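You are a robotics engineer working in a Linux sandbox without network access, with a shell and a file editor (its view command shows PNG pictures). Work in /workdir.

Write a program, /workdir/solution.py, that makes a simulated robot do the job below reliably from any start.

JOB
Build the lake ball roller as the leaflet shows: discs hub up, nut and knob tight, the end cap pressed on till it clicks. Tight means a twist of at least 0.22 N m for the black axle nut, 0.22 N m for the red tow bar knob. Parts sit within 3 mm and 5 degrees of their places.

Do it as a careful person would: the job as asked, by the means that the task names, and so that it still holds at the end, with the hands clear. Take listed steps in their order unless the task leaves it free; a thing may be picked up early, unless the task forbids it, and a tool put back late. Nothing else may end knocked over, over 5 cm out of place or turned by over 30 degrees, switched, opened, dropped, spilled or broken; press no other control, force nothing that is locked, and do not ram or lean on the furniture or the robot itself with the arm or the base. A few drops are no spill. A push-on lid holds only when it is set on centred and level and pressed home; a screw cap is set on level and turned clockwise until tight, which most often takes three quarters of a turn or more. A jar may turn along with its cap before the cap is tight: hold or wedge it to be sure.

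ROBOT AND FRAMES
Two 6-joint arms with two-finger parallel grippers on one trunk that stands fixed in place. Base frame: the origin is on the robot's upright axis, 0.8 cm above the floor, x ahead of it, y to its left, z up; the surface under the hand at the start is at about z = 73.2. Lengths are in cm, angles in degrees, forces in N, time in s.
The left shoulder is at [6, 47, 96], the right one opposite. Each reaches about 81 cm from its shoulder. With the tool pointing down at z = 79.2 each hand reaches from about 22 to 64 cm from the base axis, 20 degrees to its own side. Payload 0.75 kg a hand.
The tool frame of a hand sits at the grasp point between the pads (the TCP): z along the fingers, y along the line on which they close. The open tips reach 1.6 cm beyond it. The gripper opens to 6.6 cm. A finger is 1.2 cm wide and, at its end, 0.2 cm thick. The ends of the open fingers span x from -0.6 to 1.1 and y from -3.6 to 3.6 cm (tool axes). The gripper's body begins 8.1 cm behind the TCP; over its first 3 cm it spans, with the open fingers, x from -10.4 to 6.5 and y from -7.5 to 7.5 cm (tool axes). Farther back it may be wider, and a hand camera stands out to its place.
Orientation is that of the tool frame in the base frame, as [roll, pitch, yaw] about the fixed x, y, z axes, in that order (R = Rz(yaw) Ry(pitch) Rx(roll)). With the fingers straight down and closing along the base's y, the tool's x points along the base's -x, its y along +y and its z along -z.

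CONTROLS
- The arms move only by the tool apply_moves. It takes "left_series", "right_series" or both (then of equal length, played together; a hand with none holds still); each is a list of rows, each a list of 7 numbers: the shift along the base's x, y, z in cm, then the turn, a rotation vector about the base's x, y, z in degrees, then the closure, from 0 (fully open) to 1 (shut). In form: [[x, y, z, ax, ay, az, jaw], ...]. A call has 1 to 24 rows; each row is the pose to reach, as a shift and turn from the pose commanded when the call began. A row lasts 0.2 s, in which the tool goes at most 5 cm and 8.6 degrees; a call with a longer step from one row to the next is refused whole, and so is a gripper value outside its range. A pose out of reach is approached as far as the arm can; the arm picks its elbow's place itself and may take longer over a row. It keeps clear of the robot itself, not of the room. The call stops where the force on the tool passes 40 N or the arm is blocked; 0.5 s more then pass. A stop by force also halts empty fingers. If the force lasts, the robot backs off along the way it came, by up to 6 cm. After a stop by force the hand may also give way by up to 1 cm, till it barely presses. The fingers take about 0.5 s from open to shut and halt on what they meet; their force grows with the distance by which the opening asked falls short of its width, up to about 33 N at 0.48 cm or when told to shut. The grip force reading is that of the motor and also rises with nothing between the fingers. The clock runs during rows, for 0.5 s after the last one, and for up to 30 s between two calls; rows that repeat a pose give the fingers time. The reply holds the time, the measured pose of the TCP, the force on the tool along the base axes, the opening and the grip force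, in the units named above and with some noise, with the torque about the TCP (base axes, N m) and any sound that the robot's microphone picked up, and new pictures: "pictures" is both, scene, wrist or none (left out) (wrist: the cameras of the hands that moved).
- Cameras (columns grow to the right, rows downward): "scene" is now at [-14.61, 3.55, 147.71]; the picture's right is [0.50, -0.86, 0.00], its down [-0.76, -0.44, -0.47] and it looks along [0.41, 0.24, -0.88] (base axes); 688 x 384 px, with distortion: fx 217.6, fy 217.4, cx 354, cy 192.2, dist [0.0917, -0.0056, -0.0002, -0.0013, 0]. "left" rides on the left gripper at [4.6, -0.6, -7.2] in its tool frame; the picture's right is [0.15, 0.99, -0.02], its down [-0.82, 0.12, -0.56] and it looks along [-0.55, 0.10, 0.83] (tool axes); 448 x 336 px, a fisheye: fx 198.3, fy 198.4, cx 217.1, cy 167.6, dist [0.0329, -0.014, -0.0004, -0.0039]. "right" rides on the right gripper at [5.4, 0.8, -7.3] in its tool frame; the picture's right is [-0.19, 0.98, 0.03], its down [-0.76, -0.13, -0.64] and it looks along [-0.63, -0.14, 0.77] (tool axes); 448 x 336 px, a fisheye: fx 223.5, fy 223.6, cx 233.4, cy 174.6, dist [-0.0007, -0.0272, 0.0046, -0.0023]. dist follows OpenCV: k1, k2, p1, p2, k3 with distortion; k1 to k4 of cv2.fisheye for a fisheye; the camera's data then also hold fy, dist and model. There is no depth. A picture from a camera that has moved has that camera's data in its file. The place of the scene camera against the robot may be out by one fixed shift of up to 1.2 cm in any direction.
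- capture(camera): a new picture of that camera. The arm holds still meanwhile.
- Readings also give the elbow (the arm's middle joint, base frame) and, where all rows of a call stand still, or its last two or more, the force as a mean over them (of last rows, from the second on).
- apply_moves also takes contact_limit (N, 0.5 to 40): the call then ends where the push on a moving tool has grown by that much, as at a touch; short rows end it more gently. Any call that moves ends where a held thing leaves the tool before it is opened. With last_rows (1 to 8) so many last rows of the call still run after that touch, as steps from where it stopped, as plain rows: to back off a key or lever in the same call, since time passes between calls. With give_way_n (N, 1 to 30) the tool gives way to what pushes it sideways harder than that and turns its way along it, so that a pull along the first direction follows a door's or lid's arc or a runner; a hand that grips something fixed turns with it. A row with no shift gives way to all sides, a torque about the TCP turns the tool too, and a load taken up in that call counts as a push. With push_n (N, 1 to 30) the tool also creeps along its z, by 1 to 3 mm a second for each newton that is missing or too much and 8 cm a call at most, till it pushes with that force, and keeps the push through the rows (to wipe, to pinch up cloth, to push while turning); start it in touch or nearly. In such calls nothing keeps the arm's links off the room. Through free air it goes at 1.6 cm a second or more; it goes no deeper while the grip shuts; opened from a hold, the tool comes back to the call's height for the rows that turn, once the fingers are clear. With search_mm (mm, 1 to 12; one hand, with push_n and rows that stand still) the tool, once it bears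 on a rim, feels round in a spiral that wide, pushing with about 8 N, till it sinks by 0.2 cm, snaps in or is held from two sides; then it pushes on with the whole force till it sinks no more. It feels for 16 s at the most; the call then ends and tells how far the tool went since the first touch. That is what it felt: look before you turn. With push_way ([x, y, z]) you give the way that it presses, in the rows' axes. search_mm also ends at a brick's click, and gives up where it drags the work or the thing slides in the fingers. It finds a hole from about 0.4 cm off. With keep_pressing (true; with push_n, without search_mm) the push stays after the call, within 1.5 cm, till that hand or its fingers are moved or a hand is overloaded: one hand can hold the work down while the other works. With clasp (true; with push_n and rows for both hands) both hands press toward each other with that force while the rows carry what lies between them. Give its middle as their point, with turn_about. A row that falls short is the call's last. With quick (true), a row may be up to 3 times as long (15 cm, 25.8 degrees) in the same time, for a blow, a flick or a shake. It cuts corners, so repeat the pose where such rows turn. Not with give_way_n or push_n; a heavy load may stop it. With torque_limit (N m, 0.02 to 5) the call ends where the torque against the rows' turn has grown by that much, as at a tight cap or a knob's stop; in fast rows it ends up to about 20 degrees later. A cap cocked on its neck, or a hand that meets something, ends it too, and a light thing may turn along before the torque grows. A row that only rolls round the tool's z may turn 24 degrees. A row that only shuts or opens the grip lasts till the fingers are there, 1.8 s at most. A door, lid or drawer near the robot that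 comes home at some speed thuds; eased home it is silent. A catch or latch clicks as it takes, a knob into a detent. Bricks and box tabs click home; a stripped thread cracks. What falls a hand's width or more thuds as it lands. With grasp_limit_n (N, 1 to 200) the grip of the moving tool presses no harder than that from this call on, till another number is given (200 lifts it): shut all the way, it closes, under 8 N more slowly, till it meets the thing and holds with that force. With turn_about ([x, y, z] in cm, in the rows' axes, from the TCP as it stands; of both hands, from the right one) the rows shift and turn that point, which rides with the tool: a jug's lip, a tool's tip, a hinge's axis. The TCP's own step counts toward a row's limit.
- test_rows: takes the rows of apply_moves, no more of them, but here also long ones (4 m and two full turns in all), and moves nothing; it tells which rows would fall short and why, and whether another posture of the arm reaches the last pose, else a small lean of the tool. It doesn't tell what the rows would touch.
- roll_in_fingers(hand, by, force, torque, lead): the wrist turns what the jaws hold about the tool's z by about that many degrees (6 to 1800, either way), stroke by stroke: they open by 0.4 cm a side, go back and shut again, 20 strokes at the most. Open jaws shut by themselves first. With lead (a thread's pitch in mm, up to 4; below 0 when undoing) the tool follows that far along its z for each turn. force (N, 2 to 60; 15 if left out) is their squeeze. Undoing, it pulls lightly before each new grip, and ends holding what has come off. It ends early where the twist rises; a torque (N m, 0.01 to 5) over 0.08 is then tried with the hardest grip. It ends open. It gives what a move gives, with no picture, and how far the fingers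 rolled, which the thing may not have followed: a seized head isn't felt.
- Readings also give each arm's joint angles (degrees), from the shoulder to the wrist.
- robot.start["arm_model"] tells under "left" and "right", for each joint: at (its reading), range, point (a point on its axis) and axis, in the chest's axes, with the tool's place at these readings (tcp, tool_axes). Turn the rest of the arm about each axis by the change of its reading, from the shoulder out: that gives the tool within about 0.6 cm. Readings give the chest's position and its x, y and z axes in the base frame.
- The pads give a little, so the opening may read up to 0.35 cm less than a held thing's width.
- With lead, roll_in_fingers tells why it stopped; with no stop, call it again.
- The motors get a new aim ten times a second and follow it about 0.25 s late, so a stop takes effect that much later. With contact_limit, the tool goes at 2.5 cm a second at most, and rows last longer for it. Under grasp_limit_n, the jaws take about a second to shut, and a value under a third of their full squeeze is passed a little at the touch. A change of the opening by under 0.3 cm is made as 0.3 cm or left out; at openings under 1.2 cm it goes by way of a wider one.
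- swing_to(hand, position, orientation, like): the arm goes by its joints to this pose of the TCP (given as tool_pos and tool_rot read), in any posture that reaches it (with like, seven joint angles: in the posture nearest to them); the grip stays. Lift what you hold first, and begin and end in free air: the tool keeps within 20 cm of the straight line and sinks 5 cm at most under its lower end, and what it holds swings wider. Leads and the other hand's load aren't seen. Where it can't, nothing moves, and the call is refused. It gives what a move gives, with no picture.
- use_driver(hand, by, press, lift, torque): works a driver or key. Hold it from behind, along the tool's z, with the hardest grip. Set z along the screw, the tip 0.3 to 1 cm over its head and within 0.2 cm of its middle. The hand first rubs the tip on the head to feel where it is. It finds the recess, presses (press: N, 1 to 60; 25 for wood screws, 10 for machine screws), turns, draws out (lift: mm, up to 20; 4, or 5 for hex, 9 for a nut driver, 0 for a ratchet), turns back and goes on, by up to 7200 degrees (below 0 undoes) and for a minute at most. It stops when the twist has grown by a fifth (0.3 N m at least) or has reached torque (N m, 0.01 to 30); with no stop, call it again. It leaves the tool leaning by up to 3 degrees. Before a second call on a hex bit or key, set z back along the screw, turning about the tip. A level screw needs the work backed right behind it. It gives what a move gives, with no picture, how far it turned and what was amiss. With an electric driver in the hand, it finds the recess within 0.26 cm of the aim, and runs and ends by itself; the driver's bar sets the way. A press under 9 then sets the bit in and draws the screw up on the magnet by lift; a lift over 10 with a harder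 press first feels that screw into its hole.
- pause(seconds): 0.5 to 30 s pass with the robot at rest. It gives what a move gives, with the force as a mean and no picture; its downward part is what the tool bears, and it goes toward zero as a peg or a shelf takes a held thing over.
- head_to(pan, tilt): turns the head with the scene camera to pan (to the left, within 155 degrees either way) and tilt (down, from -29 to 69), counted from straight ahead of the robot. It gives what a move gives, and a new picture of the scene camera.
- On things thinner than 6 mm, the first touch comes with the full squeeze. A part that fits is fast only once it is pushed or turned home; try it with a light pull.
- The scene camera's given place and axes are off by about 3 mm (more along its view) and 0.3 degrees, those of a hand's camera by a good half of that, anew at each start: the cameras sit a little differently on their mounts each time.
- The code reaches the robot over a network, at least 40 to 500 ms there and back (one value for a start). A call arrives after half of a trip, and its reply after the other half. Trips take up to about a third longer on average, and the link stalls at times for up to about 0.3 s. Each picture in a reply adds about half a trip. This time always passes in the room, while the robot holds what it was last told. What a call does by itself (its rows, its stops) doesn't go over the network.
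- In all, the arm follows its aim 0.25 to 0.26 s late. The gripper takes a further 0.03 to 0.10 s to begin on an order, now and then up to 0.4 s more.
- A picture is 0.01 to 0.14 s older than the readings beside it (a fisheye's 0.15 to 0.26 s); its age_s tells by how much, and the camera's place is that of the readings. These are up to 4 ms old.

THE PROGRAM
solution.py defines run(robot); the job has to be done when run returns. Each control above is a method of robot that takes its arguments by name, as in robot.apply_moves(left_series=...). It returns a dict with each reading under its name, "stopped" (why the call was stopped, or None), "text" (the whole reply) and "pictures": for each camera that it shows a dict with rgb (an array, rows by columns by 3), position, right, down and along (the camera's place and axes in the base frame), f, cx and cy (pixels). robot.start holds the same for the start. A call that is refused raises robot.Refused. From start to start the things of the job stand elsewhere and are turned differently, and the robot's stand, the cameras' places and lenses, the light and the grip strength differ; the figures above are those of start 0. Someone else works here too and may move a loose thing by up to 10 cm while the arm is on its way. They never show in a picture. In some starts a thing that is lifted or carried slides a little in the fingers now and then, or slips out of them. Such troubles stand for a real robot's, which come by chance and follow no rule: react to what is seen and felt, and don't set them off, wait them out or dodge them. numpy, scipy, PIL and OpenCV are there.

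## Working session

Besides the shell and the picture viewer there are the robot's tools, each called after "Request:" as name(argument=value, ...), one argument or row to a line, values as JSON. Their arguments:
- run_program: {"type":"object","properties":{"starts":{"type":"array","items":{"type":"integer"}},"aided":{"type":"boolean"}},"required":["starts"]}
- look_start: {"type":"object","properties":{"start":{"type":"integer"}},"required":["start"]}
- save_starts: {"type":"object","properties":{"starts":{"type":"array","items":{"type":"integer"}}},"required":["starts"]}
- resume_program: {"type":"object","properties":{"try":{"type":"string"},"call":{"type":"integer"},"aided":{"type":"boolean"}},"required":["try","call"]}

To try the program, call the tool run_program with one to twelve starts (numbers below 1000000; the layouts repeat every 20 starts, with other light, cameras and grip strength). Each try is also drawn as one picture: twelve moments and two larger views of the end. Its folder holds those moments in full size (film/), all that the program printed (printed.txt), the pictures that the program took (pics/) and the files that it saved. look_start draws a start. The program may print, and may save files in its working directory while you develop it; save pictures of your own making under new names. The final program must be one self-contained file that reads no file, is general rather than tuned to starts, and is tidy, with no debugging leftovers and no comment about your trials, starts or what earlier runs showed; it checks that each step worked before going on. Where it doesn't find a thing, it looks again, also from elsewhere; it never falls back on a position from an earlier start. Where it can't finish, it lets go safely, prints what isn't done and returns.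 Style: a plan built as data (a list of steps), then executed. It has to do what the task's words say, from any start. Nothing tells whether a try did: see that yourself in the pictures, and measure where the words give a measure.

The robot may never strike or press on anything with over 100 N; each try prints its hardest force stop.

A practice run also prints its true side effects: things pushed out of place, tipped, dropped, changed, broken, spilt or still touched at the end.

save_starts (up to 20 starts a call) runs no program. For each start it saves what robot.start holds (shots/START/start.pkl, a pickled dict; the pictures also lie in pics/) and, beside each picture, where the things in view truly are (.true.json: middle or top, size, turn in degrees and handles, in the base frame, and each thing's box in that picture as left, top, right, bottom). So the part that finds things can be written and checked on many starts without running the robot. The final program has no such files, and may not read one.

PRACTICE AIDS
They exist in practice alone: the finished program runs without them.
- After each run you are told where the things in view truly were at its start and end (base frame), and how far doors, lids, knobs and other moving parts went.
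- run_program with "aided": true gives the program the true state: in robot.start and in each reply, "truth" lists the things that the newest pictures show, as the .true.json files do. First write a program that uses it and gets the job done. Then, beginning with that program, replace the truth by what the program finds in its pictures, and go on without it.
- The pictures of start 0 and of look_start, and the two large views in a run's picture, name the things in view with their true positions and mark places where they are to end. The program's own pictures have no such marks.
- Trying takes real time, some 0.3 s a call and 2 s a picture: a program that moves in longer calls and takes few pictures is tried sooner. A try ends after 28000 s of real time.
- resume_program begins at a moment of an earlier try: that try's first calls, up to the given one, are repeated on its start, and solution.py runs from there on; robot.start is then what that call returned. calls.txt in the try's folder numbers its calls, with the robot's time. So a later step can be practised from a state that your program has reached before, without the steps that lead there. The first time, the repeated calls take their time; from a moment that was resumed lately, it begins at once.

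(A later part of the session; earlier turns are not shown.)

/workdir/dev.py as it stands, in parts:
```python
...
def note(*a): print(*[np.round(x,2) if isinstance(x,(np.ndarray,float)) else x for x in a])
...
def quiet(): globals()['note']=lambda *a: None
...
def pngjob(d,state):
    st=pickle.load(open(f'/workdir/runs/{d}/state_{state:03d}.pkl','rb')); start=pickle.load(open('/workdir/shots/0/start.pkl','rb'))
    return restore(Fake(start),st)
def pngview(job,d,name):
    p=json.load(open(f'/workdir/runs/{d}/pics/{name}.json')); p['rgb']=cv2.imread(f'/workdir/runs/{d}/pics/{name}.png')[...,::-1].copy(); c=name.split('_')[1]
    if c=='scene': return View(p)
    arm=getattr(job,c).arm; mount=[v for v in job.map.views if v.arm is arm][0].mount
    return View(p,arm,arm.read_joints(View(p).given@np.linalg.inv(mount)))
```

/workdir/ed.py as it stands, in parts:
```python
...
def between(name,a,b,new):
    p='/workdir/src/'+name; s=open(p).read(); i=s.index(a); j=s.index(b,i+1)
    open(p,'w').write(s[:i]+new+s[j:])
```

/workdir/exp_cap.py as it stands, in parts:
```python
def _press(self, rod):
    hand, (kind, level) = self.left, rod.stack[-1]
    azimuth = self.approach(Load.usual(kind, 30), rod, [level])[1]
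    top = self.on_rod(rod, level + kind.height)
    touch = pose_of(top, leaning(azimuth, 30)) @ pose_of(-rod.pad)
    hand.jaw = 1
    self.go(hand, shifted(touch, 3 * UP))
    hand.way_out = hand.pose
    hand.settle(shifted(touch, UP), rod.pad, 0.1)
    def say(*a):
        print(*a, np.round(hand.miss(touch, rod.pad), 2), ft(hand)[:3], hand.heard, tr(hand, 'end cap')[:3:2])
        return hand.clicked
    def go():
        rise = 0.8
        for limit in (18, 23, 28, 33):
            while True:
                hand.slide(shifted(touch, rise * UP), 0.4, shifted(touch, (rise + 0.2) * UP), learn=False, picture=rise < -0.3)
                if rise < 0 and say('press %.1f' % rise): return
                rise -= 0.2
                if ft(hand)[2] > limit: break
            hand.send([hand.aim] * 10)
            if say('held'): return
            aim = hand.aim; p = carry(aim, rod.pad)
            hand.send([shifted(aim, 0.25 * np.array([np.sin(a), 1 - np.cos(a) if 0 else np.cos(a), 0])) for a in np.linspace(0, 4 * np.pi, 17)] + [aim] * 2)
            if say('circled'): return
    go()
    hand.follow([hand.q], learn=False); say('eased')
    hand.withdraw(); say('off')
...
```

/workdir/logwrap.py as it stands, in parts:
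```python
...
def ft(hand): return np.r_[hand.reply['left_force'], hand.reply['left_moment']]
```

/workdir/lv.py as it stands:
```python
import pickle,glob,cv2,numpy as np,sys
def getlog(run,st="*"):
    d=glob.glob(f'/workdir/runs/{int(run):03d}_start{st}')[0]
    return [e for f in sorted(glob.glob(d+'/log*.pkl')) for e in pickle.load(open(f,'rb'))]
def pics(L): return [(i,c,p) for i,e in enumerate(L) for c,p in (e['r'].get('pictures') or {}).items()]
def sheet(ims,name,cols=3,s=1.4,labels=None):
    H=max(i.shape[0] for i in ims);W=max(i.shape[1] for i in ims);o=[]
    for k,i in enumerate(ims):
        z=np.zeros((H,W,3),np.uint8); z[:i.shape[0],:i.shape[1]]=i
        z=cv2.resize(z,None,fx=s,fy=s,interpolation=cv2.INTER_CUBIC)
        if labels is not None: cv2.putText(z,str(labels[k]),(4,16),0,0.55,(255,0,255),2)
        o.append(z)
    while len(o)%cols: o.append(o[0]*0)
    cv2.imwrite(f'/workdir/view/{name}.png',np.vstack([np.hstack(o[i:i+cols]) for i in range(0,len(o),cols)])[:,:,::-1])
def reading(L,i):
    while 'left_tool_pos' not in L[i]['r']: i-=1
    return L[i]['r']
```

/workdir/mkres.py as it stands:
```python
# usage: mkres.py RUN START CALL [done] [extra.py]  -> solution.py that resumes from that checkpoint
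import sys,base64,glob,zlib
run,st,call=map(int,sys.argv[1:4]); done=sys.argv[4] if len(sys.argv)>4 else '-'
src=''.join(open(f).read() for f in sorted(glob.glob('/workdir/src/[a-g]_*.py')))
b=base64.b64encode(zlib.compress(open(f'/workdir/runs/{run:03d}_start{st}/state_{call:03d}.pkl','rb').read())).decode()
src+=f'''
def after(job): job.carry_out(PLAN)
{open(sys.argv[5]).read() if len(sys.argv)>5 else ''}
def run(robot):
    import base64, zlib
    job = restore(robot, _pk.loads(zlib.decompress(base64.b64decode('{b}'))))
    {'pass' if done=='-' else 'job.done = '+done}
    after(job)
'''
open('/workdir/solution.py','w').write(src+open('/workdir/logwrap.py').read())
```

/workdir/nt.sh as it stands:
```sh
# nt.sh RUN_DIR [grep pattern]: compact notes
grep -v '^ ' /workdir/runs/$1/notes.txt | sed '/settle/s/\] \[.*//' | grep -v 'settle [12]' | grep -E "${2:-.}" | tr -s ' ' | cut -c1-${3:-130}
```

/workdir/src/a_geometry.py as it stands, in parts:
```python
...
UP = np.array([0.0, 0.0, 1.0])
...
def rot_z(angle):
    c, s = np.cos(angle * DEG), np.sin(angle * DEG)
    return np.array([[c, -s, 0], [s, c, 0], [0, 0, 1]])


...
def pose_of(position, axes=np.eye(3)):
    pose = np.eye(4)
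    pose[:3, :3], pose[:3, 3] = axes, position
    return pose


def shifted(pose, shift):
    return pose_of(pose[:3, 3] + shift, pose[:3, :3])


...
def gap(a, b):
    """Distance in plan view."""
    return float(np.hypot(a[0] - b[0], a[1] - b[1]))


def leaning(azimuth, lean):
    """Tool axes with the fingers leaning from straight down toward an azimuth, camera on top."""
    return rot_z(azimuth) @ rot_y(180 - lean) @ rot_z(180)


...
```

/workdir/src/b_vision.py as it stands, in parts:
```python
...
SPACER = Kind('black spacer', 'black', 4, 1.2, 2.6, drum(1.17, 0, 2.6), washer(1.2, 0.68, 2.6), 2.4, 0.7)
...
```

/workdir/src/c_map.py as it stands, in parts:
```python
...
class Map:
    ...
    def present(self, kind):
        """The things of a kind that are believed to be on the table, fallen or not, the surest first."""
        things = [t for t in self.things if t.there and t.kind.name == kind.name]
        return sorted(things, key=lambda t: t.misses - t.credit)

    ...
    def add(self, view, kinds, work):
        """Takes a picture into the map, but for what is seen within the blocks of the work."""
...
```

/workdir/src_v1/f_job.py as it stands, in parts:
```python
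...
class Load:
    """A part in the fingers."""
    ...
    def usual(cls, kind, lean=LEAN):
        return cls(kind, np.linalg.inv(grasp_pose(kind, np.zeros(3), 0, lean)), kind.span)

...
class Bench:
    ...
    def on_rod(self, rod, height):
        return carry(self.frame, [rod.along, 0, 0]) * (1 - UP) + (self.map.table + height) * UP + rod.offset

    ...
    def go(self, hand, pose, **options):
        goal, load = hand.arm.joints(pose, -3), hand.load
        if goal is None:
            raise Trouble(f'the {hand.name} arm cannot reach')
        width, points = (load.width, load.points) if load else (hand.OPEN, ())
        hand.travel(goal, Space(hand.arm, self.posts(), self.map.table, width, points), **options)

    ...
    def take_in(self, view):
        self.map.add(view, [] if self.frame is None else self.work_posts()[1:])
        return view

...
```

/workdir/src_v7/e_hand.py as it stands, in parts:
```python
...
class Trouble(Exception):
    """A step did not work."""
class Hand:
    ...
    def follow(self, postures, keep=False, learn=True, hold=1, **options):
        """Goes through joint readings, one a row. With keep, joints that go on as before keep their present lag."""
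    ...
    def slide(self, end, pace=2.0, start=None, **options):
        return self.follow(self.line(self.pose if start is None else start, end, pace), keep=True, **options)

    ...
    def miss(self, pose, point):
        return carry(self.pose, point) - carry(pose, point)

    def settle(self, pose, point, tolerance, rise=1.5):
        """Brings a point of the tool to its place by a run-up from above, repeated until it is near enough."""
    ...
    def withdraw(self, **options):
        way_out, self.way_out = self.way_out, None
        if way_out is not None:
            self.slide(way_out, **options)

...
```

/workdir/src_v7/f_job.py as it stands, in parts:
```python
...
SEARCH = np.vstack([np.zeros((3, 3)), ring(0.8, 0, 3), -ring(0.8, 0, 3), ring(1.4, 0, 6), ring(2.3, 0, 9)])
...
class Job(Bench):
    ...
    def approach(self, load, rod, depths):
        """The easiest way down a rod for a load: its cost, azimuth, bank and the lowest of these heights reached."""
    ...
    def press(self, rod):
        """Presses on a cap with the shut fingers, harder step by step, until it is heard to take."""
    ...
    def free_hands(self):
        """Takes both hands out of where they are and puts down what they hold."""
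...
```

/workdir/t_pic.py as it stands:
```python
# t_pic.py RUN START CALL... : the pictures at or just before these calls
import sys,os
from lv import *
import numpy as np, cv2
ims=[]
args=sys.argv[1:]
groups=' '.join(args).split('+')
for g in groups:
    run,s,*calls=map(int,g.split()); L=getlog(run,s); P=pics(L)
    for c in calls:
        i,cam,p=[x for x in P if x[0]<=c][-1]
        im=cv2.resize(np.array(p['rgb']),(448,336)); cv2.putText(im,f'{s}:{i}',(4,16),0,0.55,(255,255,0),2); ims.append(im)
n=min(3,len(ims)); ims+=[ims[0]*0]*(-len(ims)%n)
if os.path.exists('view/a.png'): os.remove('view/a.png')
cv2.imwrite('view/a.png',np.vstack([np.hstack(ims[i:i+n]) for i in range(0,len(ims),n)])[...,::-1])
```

```bash
cd /workdir; sh nt.sh 034_start128 '.' 200 | awk '/===== press on/{f=1} f' | head -34; sh nt.sh 035_start128 '.' 200 | head -20;  sh nt.sh 034_start126 '.' 200 | awk '/===== press on/{f=1} f' | head -20; python3 t_pic.py 34 128 613 618 620 + 35 128 45 47 49 + 34 126 571 576 578
```

```text
588 ===== press on blue end cap (axle)
589 inspect black axle nut [43.33 24.52 96.36] 0.87
592 pick right blue end cap [ 24.86 -19.59] [152.72 138. 35. 3.11 0. 0. 0. ]
594 inspect blue end cap [ 24.91 -19.57 73.18] 1.00
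595 down [0.11 0.15 0.15]
596 grip 1.50
596 inspect blue end cap [ 25.03 -19.48 73.18] 0.97
598 regard [ 0.01 -0.04 -0.01] 0.92 0.00
599 put [31.5 -4. 73.18] [31.61 -3.98 73.18] [174.65 110.57 4.58]
603 pick left blue end cap [31.61 -3.98] [ 33.64 254.95 35. 2.99 0. 0. -0. ]
605 inspect blue end cap [31.52 -3.87 73.17] 0.92
606 down [ 0.11 -0.05 0.07]
607 grip 1.48
607 inspect blue end cap [31.58 -3.93 73.19] 0.98
608 approach [ 8.3 362.29 0. 25.75 35.29]
611 regard [-0.04 0.04 -0.03] 0.92 0.00
613 settle 0 [-0.02 -0.03 -0.19
616 settle 3 [ 0.08 -0.01 0.01
617 held [ 0.02 -0.06 -0.17] -0.00 [0.1 0.2 4.2]
617 past 26.60 0 -0.17
618 held [ 0.06 -0.01 0. ] -0.00 [ 0.1 -0.9 3.7]
621 shows blue end cap 0.92 1.00
623 settle 0 [ 0.01 -0.03 -0.03
624 press 0.80 [ 0.11 -0.05 0.67] [ 6.3 -6.6 2.3 0.12 0.19 0.13] 
625 press 0.60 [0.17 0.13 0.65] [ 7.7 -5.1 1.3 -0.03 0.04 0.02] 
626 press 0.40 [-0.01 0.17 0.42] [ 7.1 -5.6 0.9 0.19 0.11 0.1 ] 
627 press 0.20 [-0.13 -0.03 0.12] [-0.1 1.1 4.2 0.08 0.13 0.07] 
628 press 0.00 [-0.01 -0.11 0.12] [ 0.4 -1. 6. 0.11 0.2 0.11] 
629 press -0.20 [ 0.13 -0.14 -0.02] [ 0.2 -3.1 11.8 0.1 0.16 0.09] 
630 press -0.40 [ 0.14 -0.1 -0.03] [-1. -3.4 13.4 -0.23 -0.1 -0.08] 
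631 press -0.60 [ 0.15 -0.1 -0.04] [-1.1 -4.6 19. 0.12 0.12 0.07] 
632 press -0.80 [ 0.17 -0.07 -0.03] [-0.9 -4.6 24.8 0.16 0. 0.03] 
633 press -1.00 [ 0.2 -0.04 -0.04] [-4.9 -2.6 27.7 -0.25 -0.15 -0.1 ] 
634 press -1.20 [ 0.21 -0. -0.05] [-5.1 -3.5 39.8 0.04 0.05 0.04] 
0 ===== press on blue end cap (axle)
1 inspect black axle nut [43.34 24.49 96.34] 0.90
4 pick right blue end cap [ 24.86 -19.59] [152.72 138. 35. 3.11 0. 0. 0. ]
6 inspect blue end cap [ 24.92 -19.57 73.17] 1.00
7 down [0.27 0.28 0.22]
8 settle 0 [0.5 0.25 0.07
11 grip 1.50
11 inspect blue end cap [ 24.81 -19.73 73.18] 0.98
13 regard [ 0.04 -0.01 -0.02] 0.95 0.00
14 put [31.5 -4. 73.18] [31.42 -3.84 73.18] [174.59 110.57 4.59]
18 pick left blue end cap [31.42 -3.84] [ 33.82 254.75 35. 3.12 0. 0. -0. ]
20 inspect blue end cap [31.28 -3.81 73.18] 0.93
21 down [-0.06 -0.04 0.03]
22 grip 1.48
22 inspect blue end cap [31.26 -3.8 73.19] 1.00
23 approach [ 8.48 362.29 0. 25.75 35.1 ]
26 regard [-0. 0.03 -0.02] 0.90 0.00
28 settle 0 [-0.02 -0.13 0.03
30 held [0.38 0.01 0.4 ] -0.00 [ 3.9 -4.1 12.2]
31 held [0.39 0.01 0.67] -0.00 [ 7.8 -3.4 14. ]
560 ===== press on blue end cap (axle)
561 inspect black axle nut [41.6 32.57 97.79] 0.90
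561 pick left blue end cap [30.98 8.83] [ 22.23 438. 35. 3.33 0. 0. 0. ]
563 inspect blue end cap [31. 8.8 74.54] 0.78
564 down [-0.02 -0.21 -0.07]
565 grip 1.48
565 inspect blue end cap [30.95 8.82 74.59] 0.93
566 approach [ 8.98 369.23 0. 25.75 34.27]
568 regard [-0.03 0.01 0.11] 0.90 0.00
570 settle 0 [-0.03 0.02 -0.21
573 settle 3 [-0.03 -0.04 -0.08
574 held [ 0.08 -0.05 -0.07] 0.00 [-0.1 -0.2 8.4]
574 past 26.60 0 -0.07
575 held [ 0.09 -0.05 0.16] 0.00 [-1.1 -1.1 10.1]
578 shows blue end cap 0.86 1.00
580 settle 0 [ 0.04 -0.13 -0.01
582 press 0.80 [0.01 0.01 0.81] [ 0.5 -1. 3.4 0.09 0.21 0.05] 
583 press 0.60 [0.07 0.14 0.57] [ 2.3 -0.5 3.8 0.09 0.17 0.08] 
584 press 0.40 [-0.01 -0.05 0.53] [ 1.2 -0.2 2.4 0.1 0. -0.02] 
585 press 0.20 [-0.08 -0.08 0.16] [ 0.2 0.1 4. -0.02 0.02 -0.01] 
```

View /workdir/view/a.png

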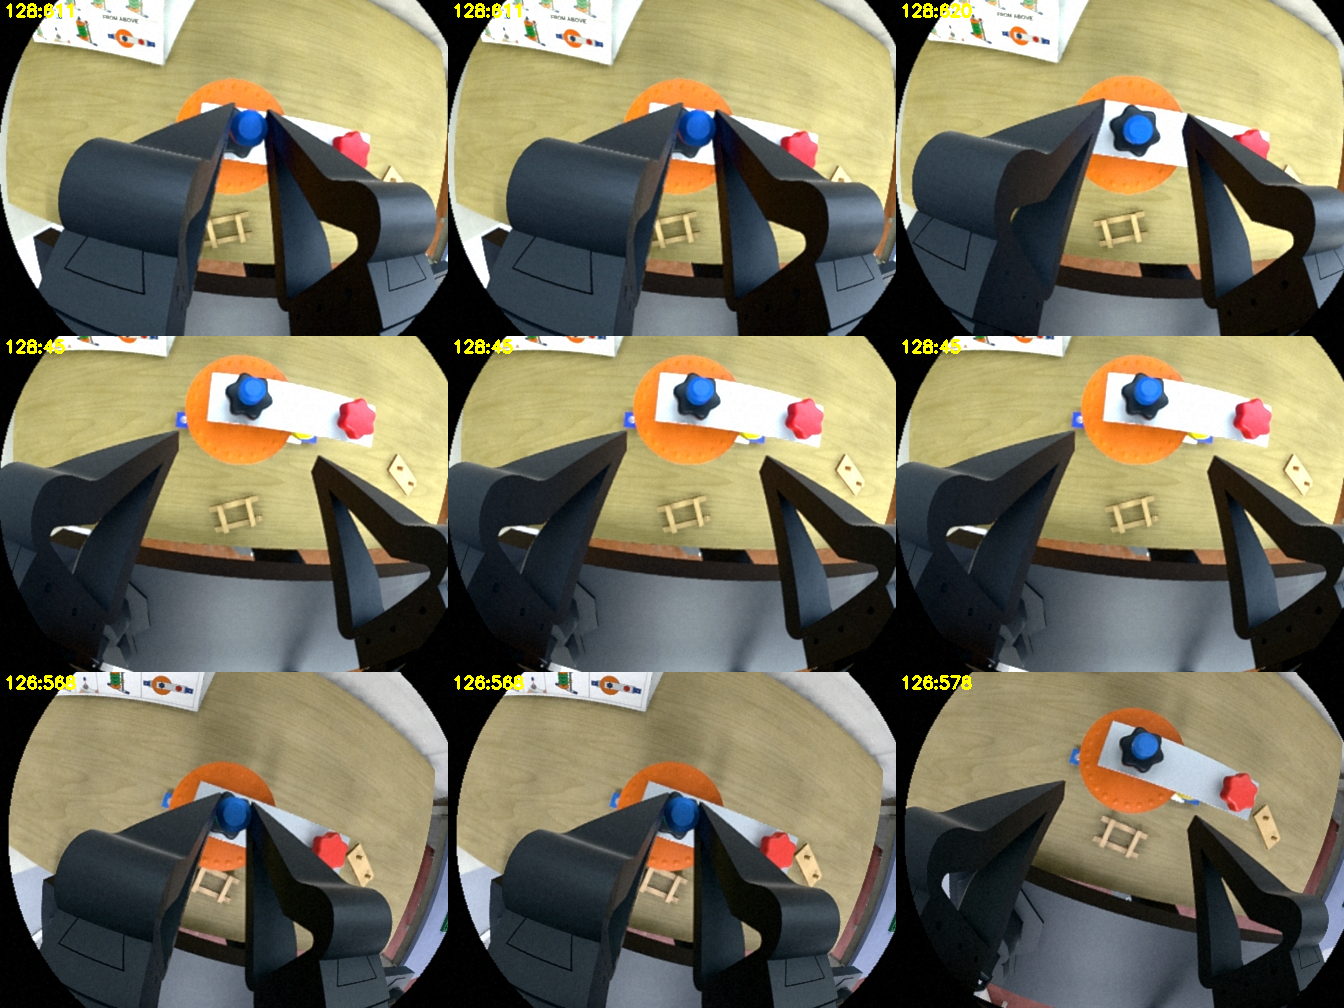

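```bash
cd /workdir && sed -i 's/top = self.on_rod(rod, level + kind.height)$/top = self.on_rod(rod, level + kind.height) + OFF/; s/, picture=rise < -0.3//; s/, tr(hand, .end cap.)\[:3:2\]//' exp_cap.py && (echo "OFF = np.array([0.25, 0, 0])"; cat exp_cap.py) > exp_c2.py && python3 mkres.py 34 128 588 - exp_c2.py
```

```text
(no output)
```

Request:
resume_program(
  try="034_start128",
  call=588,
)

```text
start 128: the program ran to its end; ended at 2203 s after 69 calls; force stops 2, the hardest at 40 N; side effects: none; picture: runs/036_start128/film.png
truly, at the start (base frame, cm): white bush middle [33.8, 3.3, 73.9], turned -75.0 degrees; orange disc middle [41.1, 61.4, 74.1], turned -37.0 degrees; black spacer middle [45.8, -10.9, 74.6], turned 14.0 degrees; green disc middle [54.9, 27.2, 74.1], turned -152.0 degrees; black spacer middle [35.9, 12.5, 74.6], turned 136.0 degrees; green disc middle [56.3, -8.7, 74.1], turned -172.0 degrees; black spacer middle [24.7, -10.8, 74.6], turned 90.0 degrees; green disc middle [25.1, 54.5, 74.1], turned 6.0 degrees; black spacer middle [37.7, -0.8, 74.6], turned -160.0 degrees; orange disc middle [27.4, 42.2, 74.1], turned -71.0 degrees; white bush middle [52.1, -23.1, 73.9], turned -146.0 degrees; grey sleeve middle [42.2, -16.1, 79.1], turned 128.0 degrees; yellow rope bobbin middle [47.4, -24.6, 74.5], turned -149.0 degrees; grey sleeve middle [41.0, -19.8, 79.1], turned 2.0 degrees; side bar middle [27.3, 20.8, 75.3], turned 145.0 degrees; black axle nut middle [36.1, 22.2, 74.3], turned -89.0 degrees
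truly, at the end (base frame, cm): orange disc middle [43.1, 24.8, 93.4], turned -127.0 degrees; green disc middle [43.1, 24.8, 84.7], turned -134.0 degrees; green disc middle [43.1, 24.8, 89.1], turned 114.0 degrees; green disc middle [43.1, 24.7, 80.4], turned -126.0 degrees; orange disc middle [43.2, 24.8, 76.1], turned 174.0 degrees; grey sleeve middle [43.5, 15.7, 78.9], turned -121.0 degrees; yellow rope bobbin middle [43.5, 15.6, 84.8], turned 16.0 degrees; grey sleeve middle [43.5, 15.5, 90.8], turned 116.0 degrees; side bar middle [43.4, 20.1, 96.2], turned -87.0 degrees; black axle nut middle [43.2, 24.8, 97.6], turned -126.0 degrees; red tow bar knob middle [43.6, 15.6, 97.6], turned 90.0 degrees; blue end cap middle [43.2, 24.8, 99.7], turned -76.0 degrees
press -0.2 [ 0.08 -0.03  0.12] [-1.9  1.2  3.5] 
press -0.4 [ 0.08 -0.06  0.08] [-3.3  2.7  7.7] 
press -0.6 [ 0.19 -0.05 -0.07] [ 1.4 -1.5 14.2] 
press -0.8 [ 0.23 -0.04 -0.09] [-0.1  0.  21.6] 
held [ 0.23 -0.04 -0.09] [-1.2  0.  21.4] 
circled [ 0.21 -0.01 -0.09] [-0.8  1.1 19.2] 
press -1.0 [ 0.24 -0.05 -0.11] [-3.7  3.8 28.3] 
held [ 0.24 -0.05 -0.11] [-3.5  2.7 29.4] 
circled [ 0.22 -0.03 -0.09] [-0.2  2.8 25.3] 
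press -1.2 [ 0.37 -0.02 -0.03] [-0.6 -0.2  4.1] 
press -1.4 [ 0.4   0.02 -0.12] [ 0.6 -0.7 19.4] 
press -1.6 [ 0.43 -0.02 -0.14] [-0.2  1.6 32.1] 
held [ 0.45 -0.03 -0.14] [ 0.9  0.2 29.9] 
circled [ 0.48 -0.1  -0.14] [-0.6  0.9 28.4] 
press -1.8 [ 0.46 -0.14 -0.14] [ 0.2 -0.1  2.5] 
press -2.0 [ 0.61  0.02 -0.37] [ 7.2 -3.1 17.5] 
press -2.2 [ 0.68 -0.01 -0.44] [10.4 -2.8 31.6] snap
eased [ 0.68 -0.02 -0.45] [ 6.  -3.3  9.8] snap
off [-0.21 -0.14  2.86] [ 0.3 -0.5 -4.9] snap
The roller is built.
```

```bash
cd /workdir && (echo "OFF = np.array([-0.45, 0, 0])"; cat exp_cap.py) > exp_c2.py && python3 mkres.py 34 128 588 - exp_c2.py
```

```text
(no output)
```

Request:
resume_program(
  try="034_start128",
  call=588,
)

```text
start 128: the program ran to its end; ended at 2160 s after 50 calls; force stops 0; side effects: none; picture: runs/037_start128/film.png
truly, at the start (base frame, cm): white bush middle [33.8, 3.3, 73.9], turned -75.0 degrees; orange disc middle [41.1, 61.4, 74.1], turned -37.0 degrees; black spacer middle [45.8, -10.9, 74.6], turned 14.0 degrees; green disc middle [54.9, 27.2, 74.1], turned -152.0 degrees; black spacer middle [35.9, 12.5, 74.6], turned 136.0 degrees; green disc middle [56.3, -8.7, 74.1], turned -172.0 degrees; black spacer middle [24.7, -10.8, 74.6], turned 90.0 degrees; green disc middle [25.1, 54.5, 74.1], turned 6.0 degrees; black spacer middle [37.7, -0.8, 74.6], turned -160.0 degrees; orange disc middle [27.4, 42.2, 74.1], turned -71.0 degrees; white bush middle [52.1, -23.1, 73.9], turned -146.0 degrees; grey sleeve middle [42.2, -16.1, 79.1], turned 128.0 degrees; yellow rope bobbin middle [47.4, -24.6, 74.5], turned -149.0 degrees; grey sleeve middle [41.0, -19.8, 79.1], turned 2.0 degrees; side bar middle [27.3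, 20.8, 75.3], turned 145.0 degrees; black axle nut middle [36.1, 22.2, 74.3], turned -89.0 degrees
truly, at the end (base frame, cm): orange disc middle [43.1, 24.8, 93.4], turned -127.0 degrees; green disc middle [43.1, 24.8, 84.7], turned -134.0 degrees; green disc middle [43.1, 24.8, 89.1], turned 114.0 degrees; green disc middle [43.1, 24.7, 80.4], turned -126.0 degrees; orange disc middle [43.2, 24.8, 76.1], turned 174.0 degrees; grey sleeve middle [43.5, 15.7, 78.9], turned -121.0 degrees; yellow rope bobbin middle [43.5, 15.6, 84.8], turned 16.0 degrees; grey sleeve middle [43.5, 15.5, 90.8], turned 116.0 degrees; side bar middle [43.4, 20.1, 96.2], turned -87.0 degrees; black axle nut middle [43.2, 24.8, 97.6], turned -126.0 degrees; red tow bar knob middle [43.6, 15.6, 97.6], turned 90.0 degrees; blue end cap middle [43.2, 24.8, 99.7], turned -61.0 degrees
press -0.2 [ 0.09 -0.13  0.04] [-1.8 -2.9 13.6] 
press -0.4 [ 0.02 -0.21 -0.  ] [-1.1 -3.3 13.9] 
press -0.6 [ 0.05 -0.09 -0.05] [-4.  -1.8 20.1] snap
eased [ 0.02 -0.09 -0.04] [-2.1 -1.2 10. ] snap
off [-0.08 -0.17  3.06] [-1.2 -0.2 -5.3] snap
The roller is built.
```

```bash
cd /workdir && (echo "OFF = np.array([-0.7, 0, 0])"; cat exp_cap.py) > exp_c2.py && python3 mkres.py 34 128 588 - exp_c2.py
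```

```text
(no output)
```

Request:
resume_program(
  try="034_start128",
  call=588,
)

```text
start 128: the program ran to its end; ended at 2157 s after 49 calls; force stops 0; side effects: none; picture: runs/038_start128/film.png
truly, at the start (base frame, cm): white bush middle [33.8, 3.3, 73.9], turned -75.0 degrees; orange disc middle [41.1, 61.4, 74.1], turned -37.0 degrees; black spacer middle [45.8, -10.9, 74.6], turned 14.0 degrees; green disc middle [54.9, 27.2, 74.1], turned -152.0 degrees; black spacer middle [35.9, 12.5, 74.6], turned 136.0 degrees; green disc middle [56.3, -8.7, 74.1], turned -172.0 degrees; black spacer middle [24.7, -10.8, 74.6], turned 90.0 degrees; green disc middle [25.1, 54.5, 74.1], turned 6.0 degrees; black spacer middle [37.7, -0.8, 74.6], turned -160.0 degrees; orange disc middle [27.4, 42.2, 74.1], turned -71.0 degrees; white bush middle [52.1, -23.1, 73.9], turned -146.0 degrees; grey sleeve middle [42.2, -16.1, 79.1], turned 128.0 degrees; yellow rope bobbin middle [47.4, -24.6, 74.5], turned -149.0 degrees; grey sleeve middle [41.0, -19.8, 79.1], turned 2.0 degrees; side bar middle [27.3, 20.8, 75.3], turned 145.0 degrees; black axle nut middle [36.1, 22.2, 74.3], turned -89.0 degrees
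truly, at the end (base frame, cm): orange disc middle [43.1, 24.8, 93.4], turned -127.0 degrees; green disc middle [43.1, 24.8, 84.7], turned -134.0 degrees; green disc middle [43.1, 24.8, 89.1], turned 114.0 degrees; green disc middle [43.1, 24.7, 80.4], turned -126.0 degrees; orange disc middle [43.2, 24.8, 76.1], turned 174.0 degrees; grey sleeve middle [43.5, 15.7, 78.9], turned -121.0 degrees; yellow rope bobbin middle [43.5, 15.6, 84.8], turned 16.0 degrees; grey sleeve middle [43.5, 15.5, 90.8], turned 116.0 degrees; side bar middle [43.4, 20.1, 96.2], turned -87.0 degrees; black axle nut middle [43.2, 24.8, 97.6], turned -126.0 degrees; red tow bar knob middle [43.6, 15.6, 97.6], turned 90.0 degrees; blue end cap middle [43.2, 24.8, 99.7], turned -63.0 degrees
press -0.2 [ 0.08 -0.03 -0.04] [-4.1  1.1  7.8] 
press -0.4 [ 0.08 -0.04 -0.04] [-3.4  0.7  9.7] 
press -0.6 [ 0.09 -0.05 -0.06] [-4.3 -0.3 14.7] 
press -0.8 [ 0.06 -0.07 -0.16] [-6.5 -1.9 25.5] snap
eased [ 0.03 -0.07 -0.15] [-4.2  1.2  9.6] snap
off [-0.07 -0.11  3.04] [ 0.2 -0.2 -5.3] snap
The roller is built.
```

```bash
cd /workdir && cat > tmp_b.py <<'EOF'
from ed import *
between('f_job.py','    def press(self, rod):','    def free_hands(self):','''    def press(self, rod):
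        """Presses on a cap with the shut fingers, harder step by step, until it is heard to take."""
        hand, (kind, level) = self.left, rod.stack[-1]
        azimuth, hand.jaw = self.approach(Load.usual(kind, 30), rod, [level])[1], 1
        middle = self.on_rod(rod, level + kind.height) - 0.35 * rot_z(azimuth)[:, 0]    # leaning tips bear ahead
        for aside in 0.3 * SEARCH[2:6]:
            touch = pose_of(middle + aside, leaning(azimuth, 30)) @ pose_of(-rod.pad)
            self.go(hand, shifted(touch, 3 * UP))
            hand.way_out = hand.pose
            hand.settle(shifted(touch, UP), rod.pad, 0.1)
            for rise in np.arange(0.8, -3.0, -0.2):
                stopped = hand.slide(shifted(touch, rise * UP), 0.4, shifted(touch, (rise + 0.2) * UP), learn=False)
                note('press', rise, hand.miss(touch, rod.pad), ft(hand), hand.heard)
                if stopped or hand.clicked:
                    break
            hand.follow([hand.q], learn=False)
            hand.withdraw()
            if hand.clicked:
                return
        raise Trouble(f'the {kind.name} does not click')

''')
EOF
python3 tmp_b.py; sh build.sh
cat > tmp_a.py <<'EOF'
from dev import *
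import dev,os,resource
dev.quiet(); D='034_start132'
job=pngjob(D,202); M=job.map
sp=M.present(SPACER)[0]; sp.there=False
job.upset.add(SPACER.name)
names=sorted(n[:-4] for n in os.listdir(f'runs/{D}/pics') if n.endswith('png'))
for n in ['267_left']+[n for n in names if 267<=int(n[:3])<=int(sys.argv[1])]:
    t0=time.time(); v=job.take_in(pngview(job,D,n))
    print(n,round(time.time()-t0,1),resource.getrusage(0).ru_maxrss//1000,[(t.kind.name,t.kind.tilt,np.round(t.place,1).tolist(),bool(t.there),round(float(t.credit),1),t.misses) for t in M.things if gap(t.place,np.array([41.3,-1.7]))<2.5][-4:])
EOF
OMP_NUM_THREADS=1 python3 tmp_a.py 280
```

```text
267_left 0.3 108 [('white bush', 0.0, [40.1, -1.8], True, 0.5, 0)]
267_left 0.3 113 [('white bush', 0.0, [40.1, -1.8], True, 1.0, 0)]
271_scene 0.8 124 [('white bush', 0.0, [40.1, -1.8], False, 0.1, 0), ('black spacer', 0.0, [40.9, -1.4], True, 0.8, 0)]
272_right 0.5 124 [('white bush', 0.0, [40.1, -1.8], False, 0.1, 0), ('black spacer', 0.0, [40.9, -1.4], True, 1.7, 0)]
273_right 0.5 124 [('white bush', 0.0, [40.1, -1.8], False, 0.1, 0), ('black spacer', 0.0, [41.0, -1.4], True, 2.6, 0)]
275_right 0.6 124 [('white bush', 0.0, [40.1, -1.8], False, 0.1, 0), ('black spacer', 0.0, [41.0, -1.4], True, 2.6, 0)]
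276_right 0.5 124 [('white bush', 0.0, [40.1, -1.8], False, 0.1, 0), ('black spacer', 0.0, [41.0, -1.4], True, 3.4, 0)]
279_left 0.3 124 [('white bush', 0.0, [40.1, -1.8], False, 0.1, 0), ('black spacer', 0.0, [41.0, -1.4], True, 3.4, 0)]
280_left 0.7 124 [('white bush', 0.0, [40.1, -1.8], False, 0.1, 0), ('black spacer', 0.0, [41.0, -1.4], True, 4.2, 0)]
```

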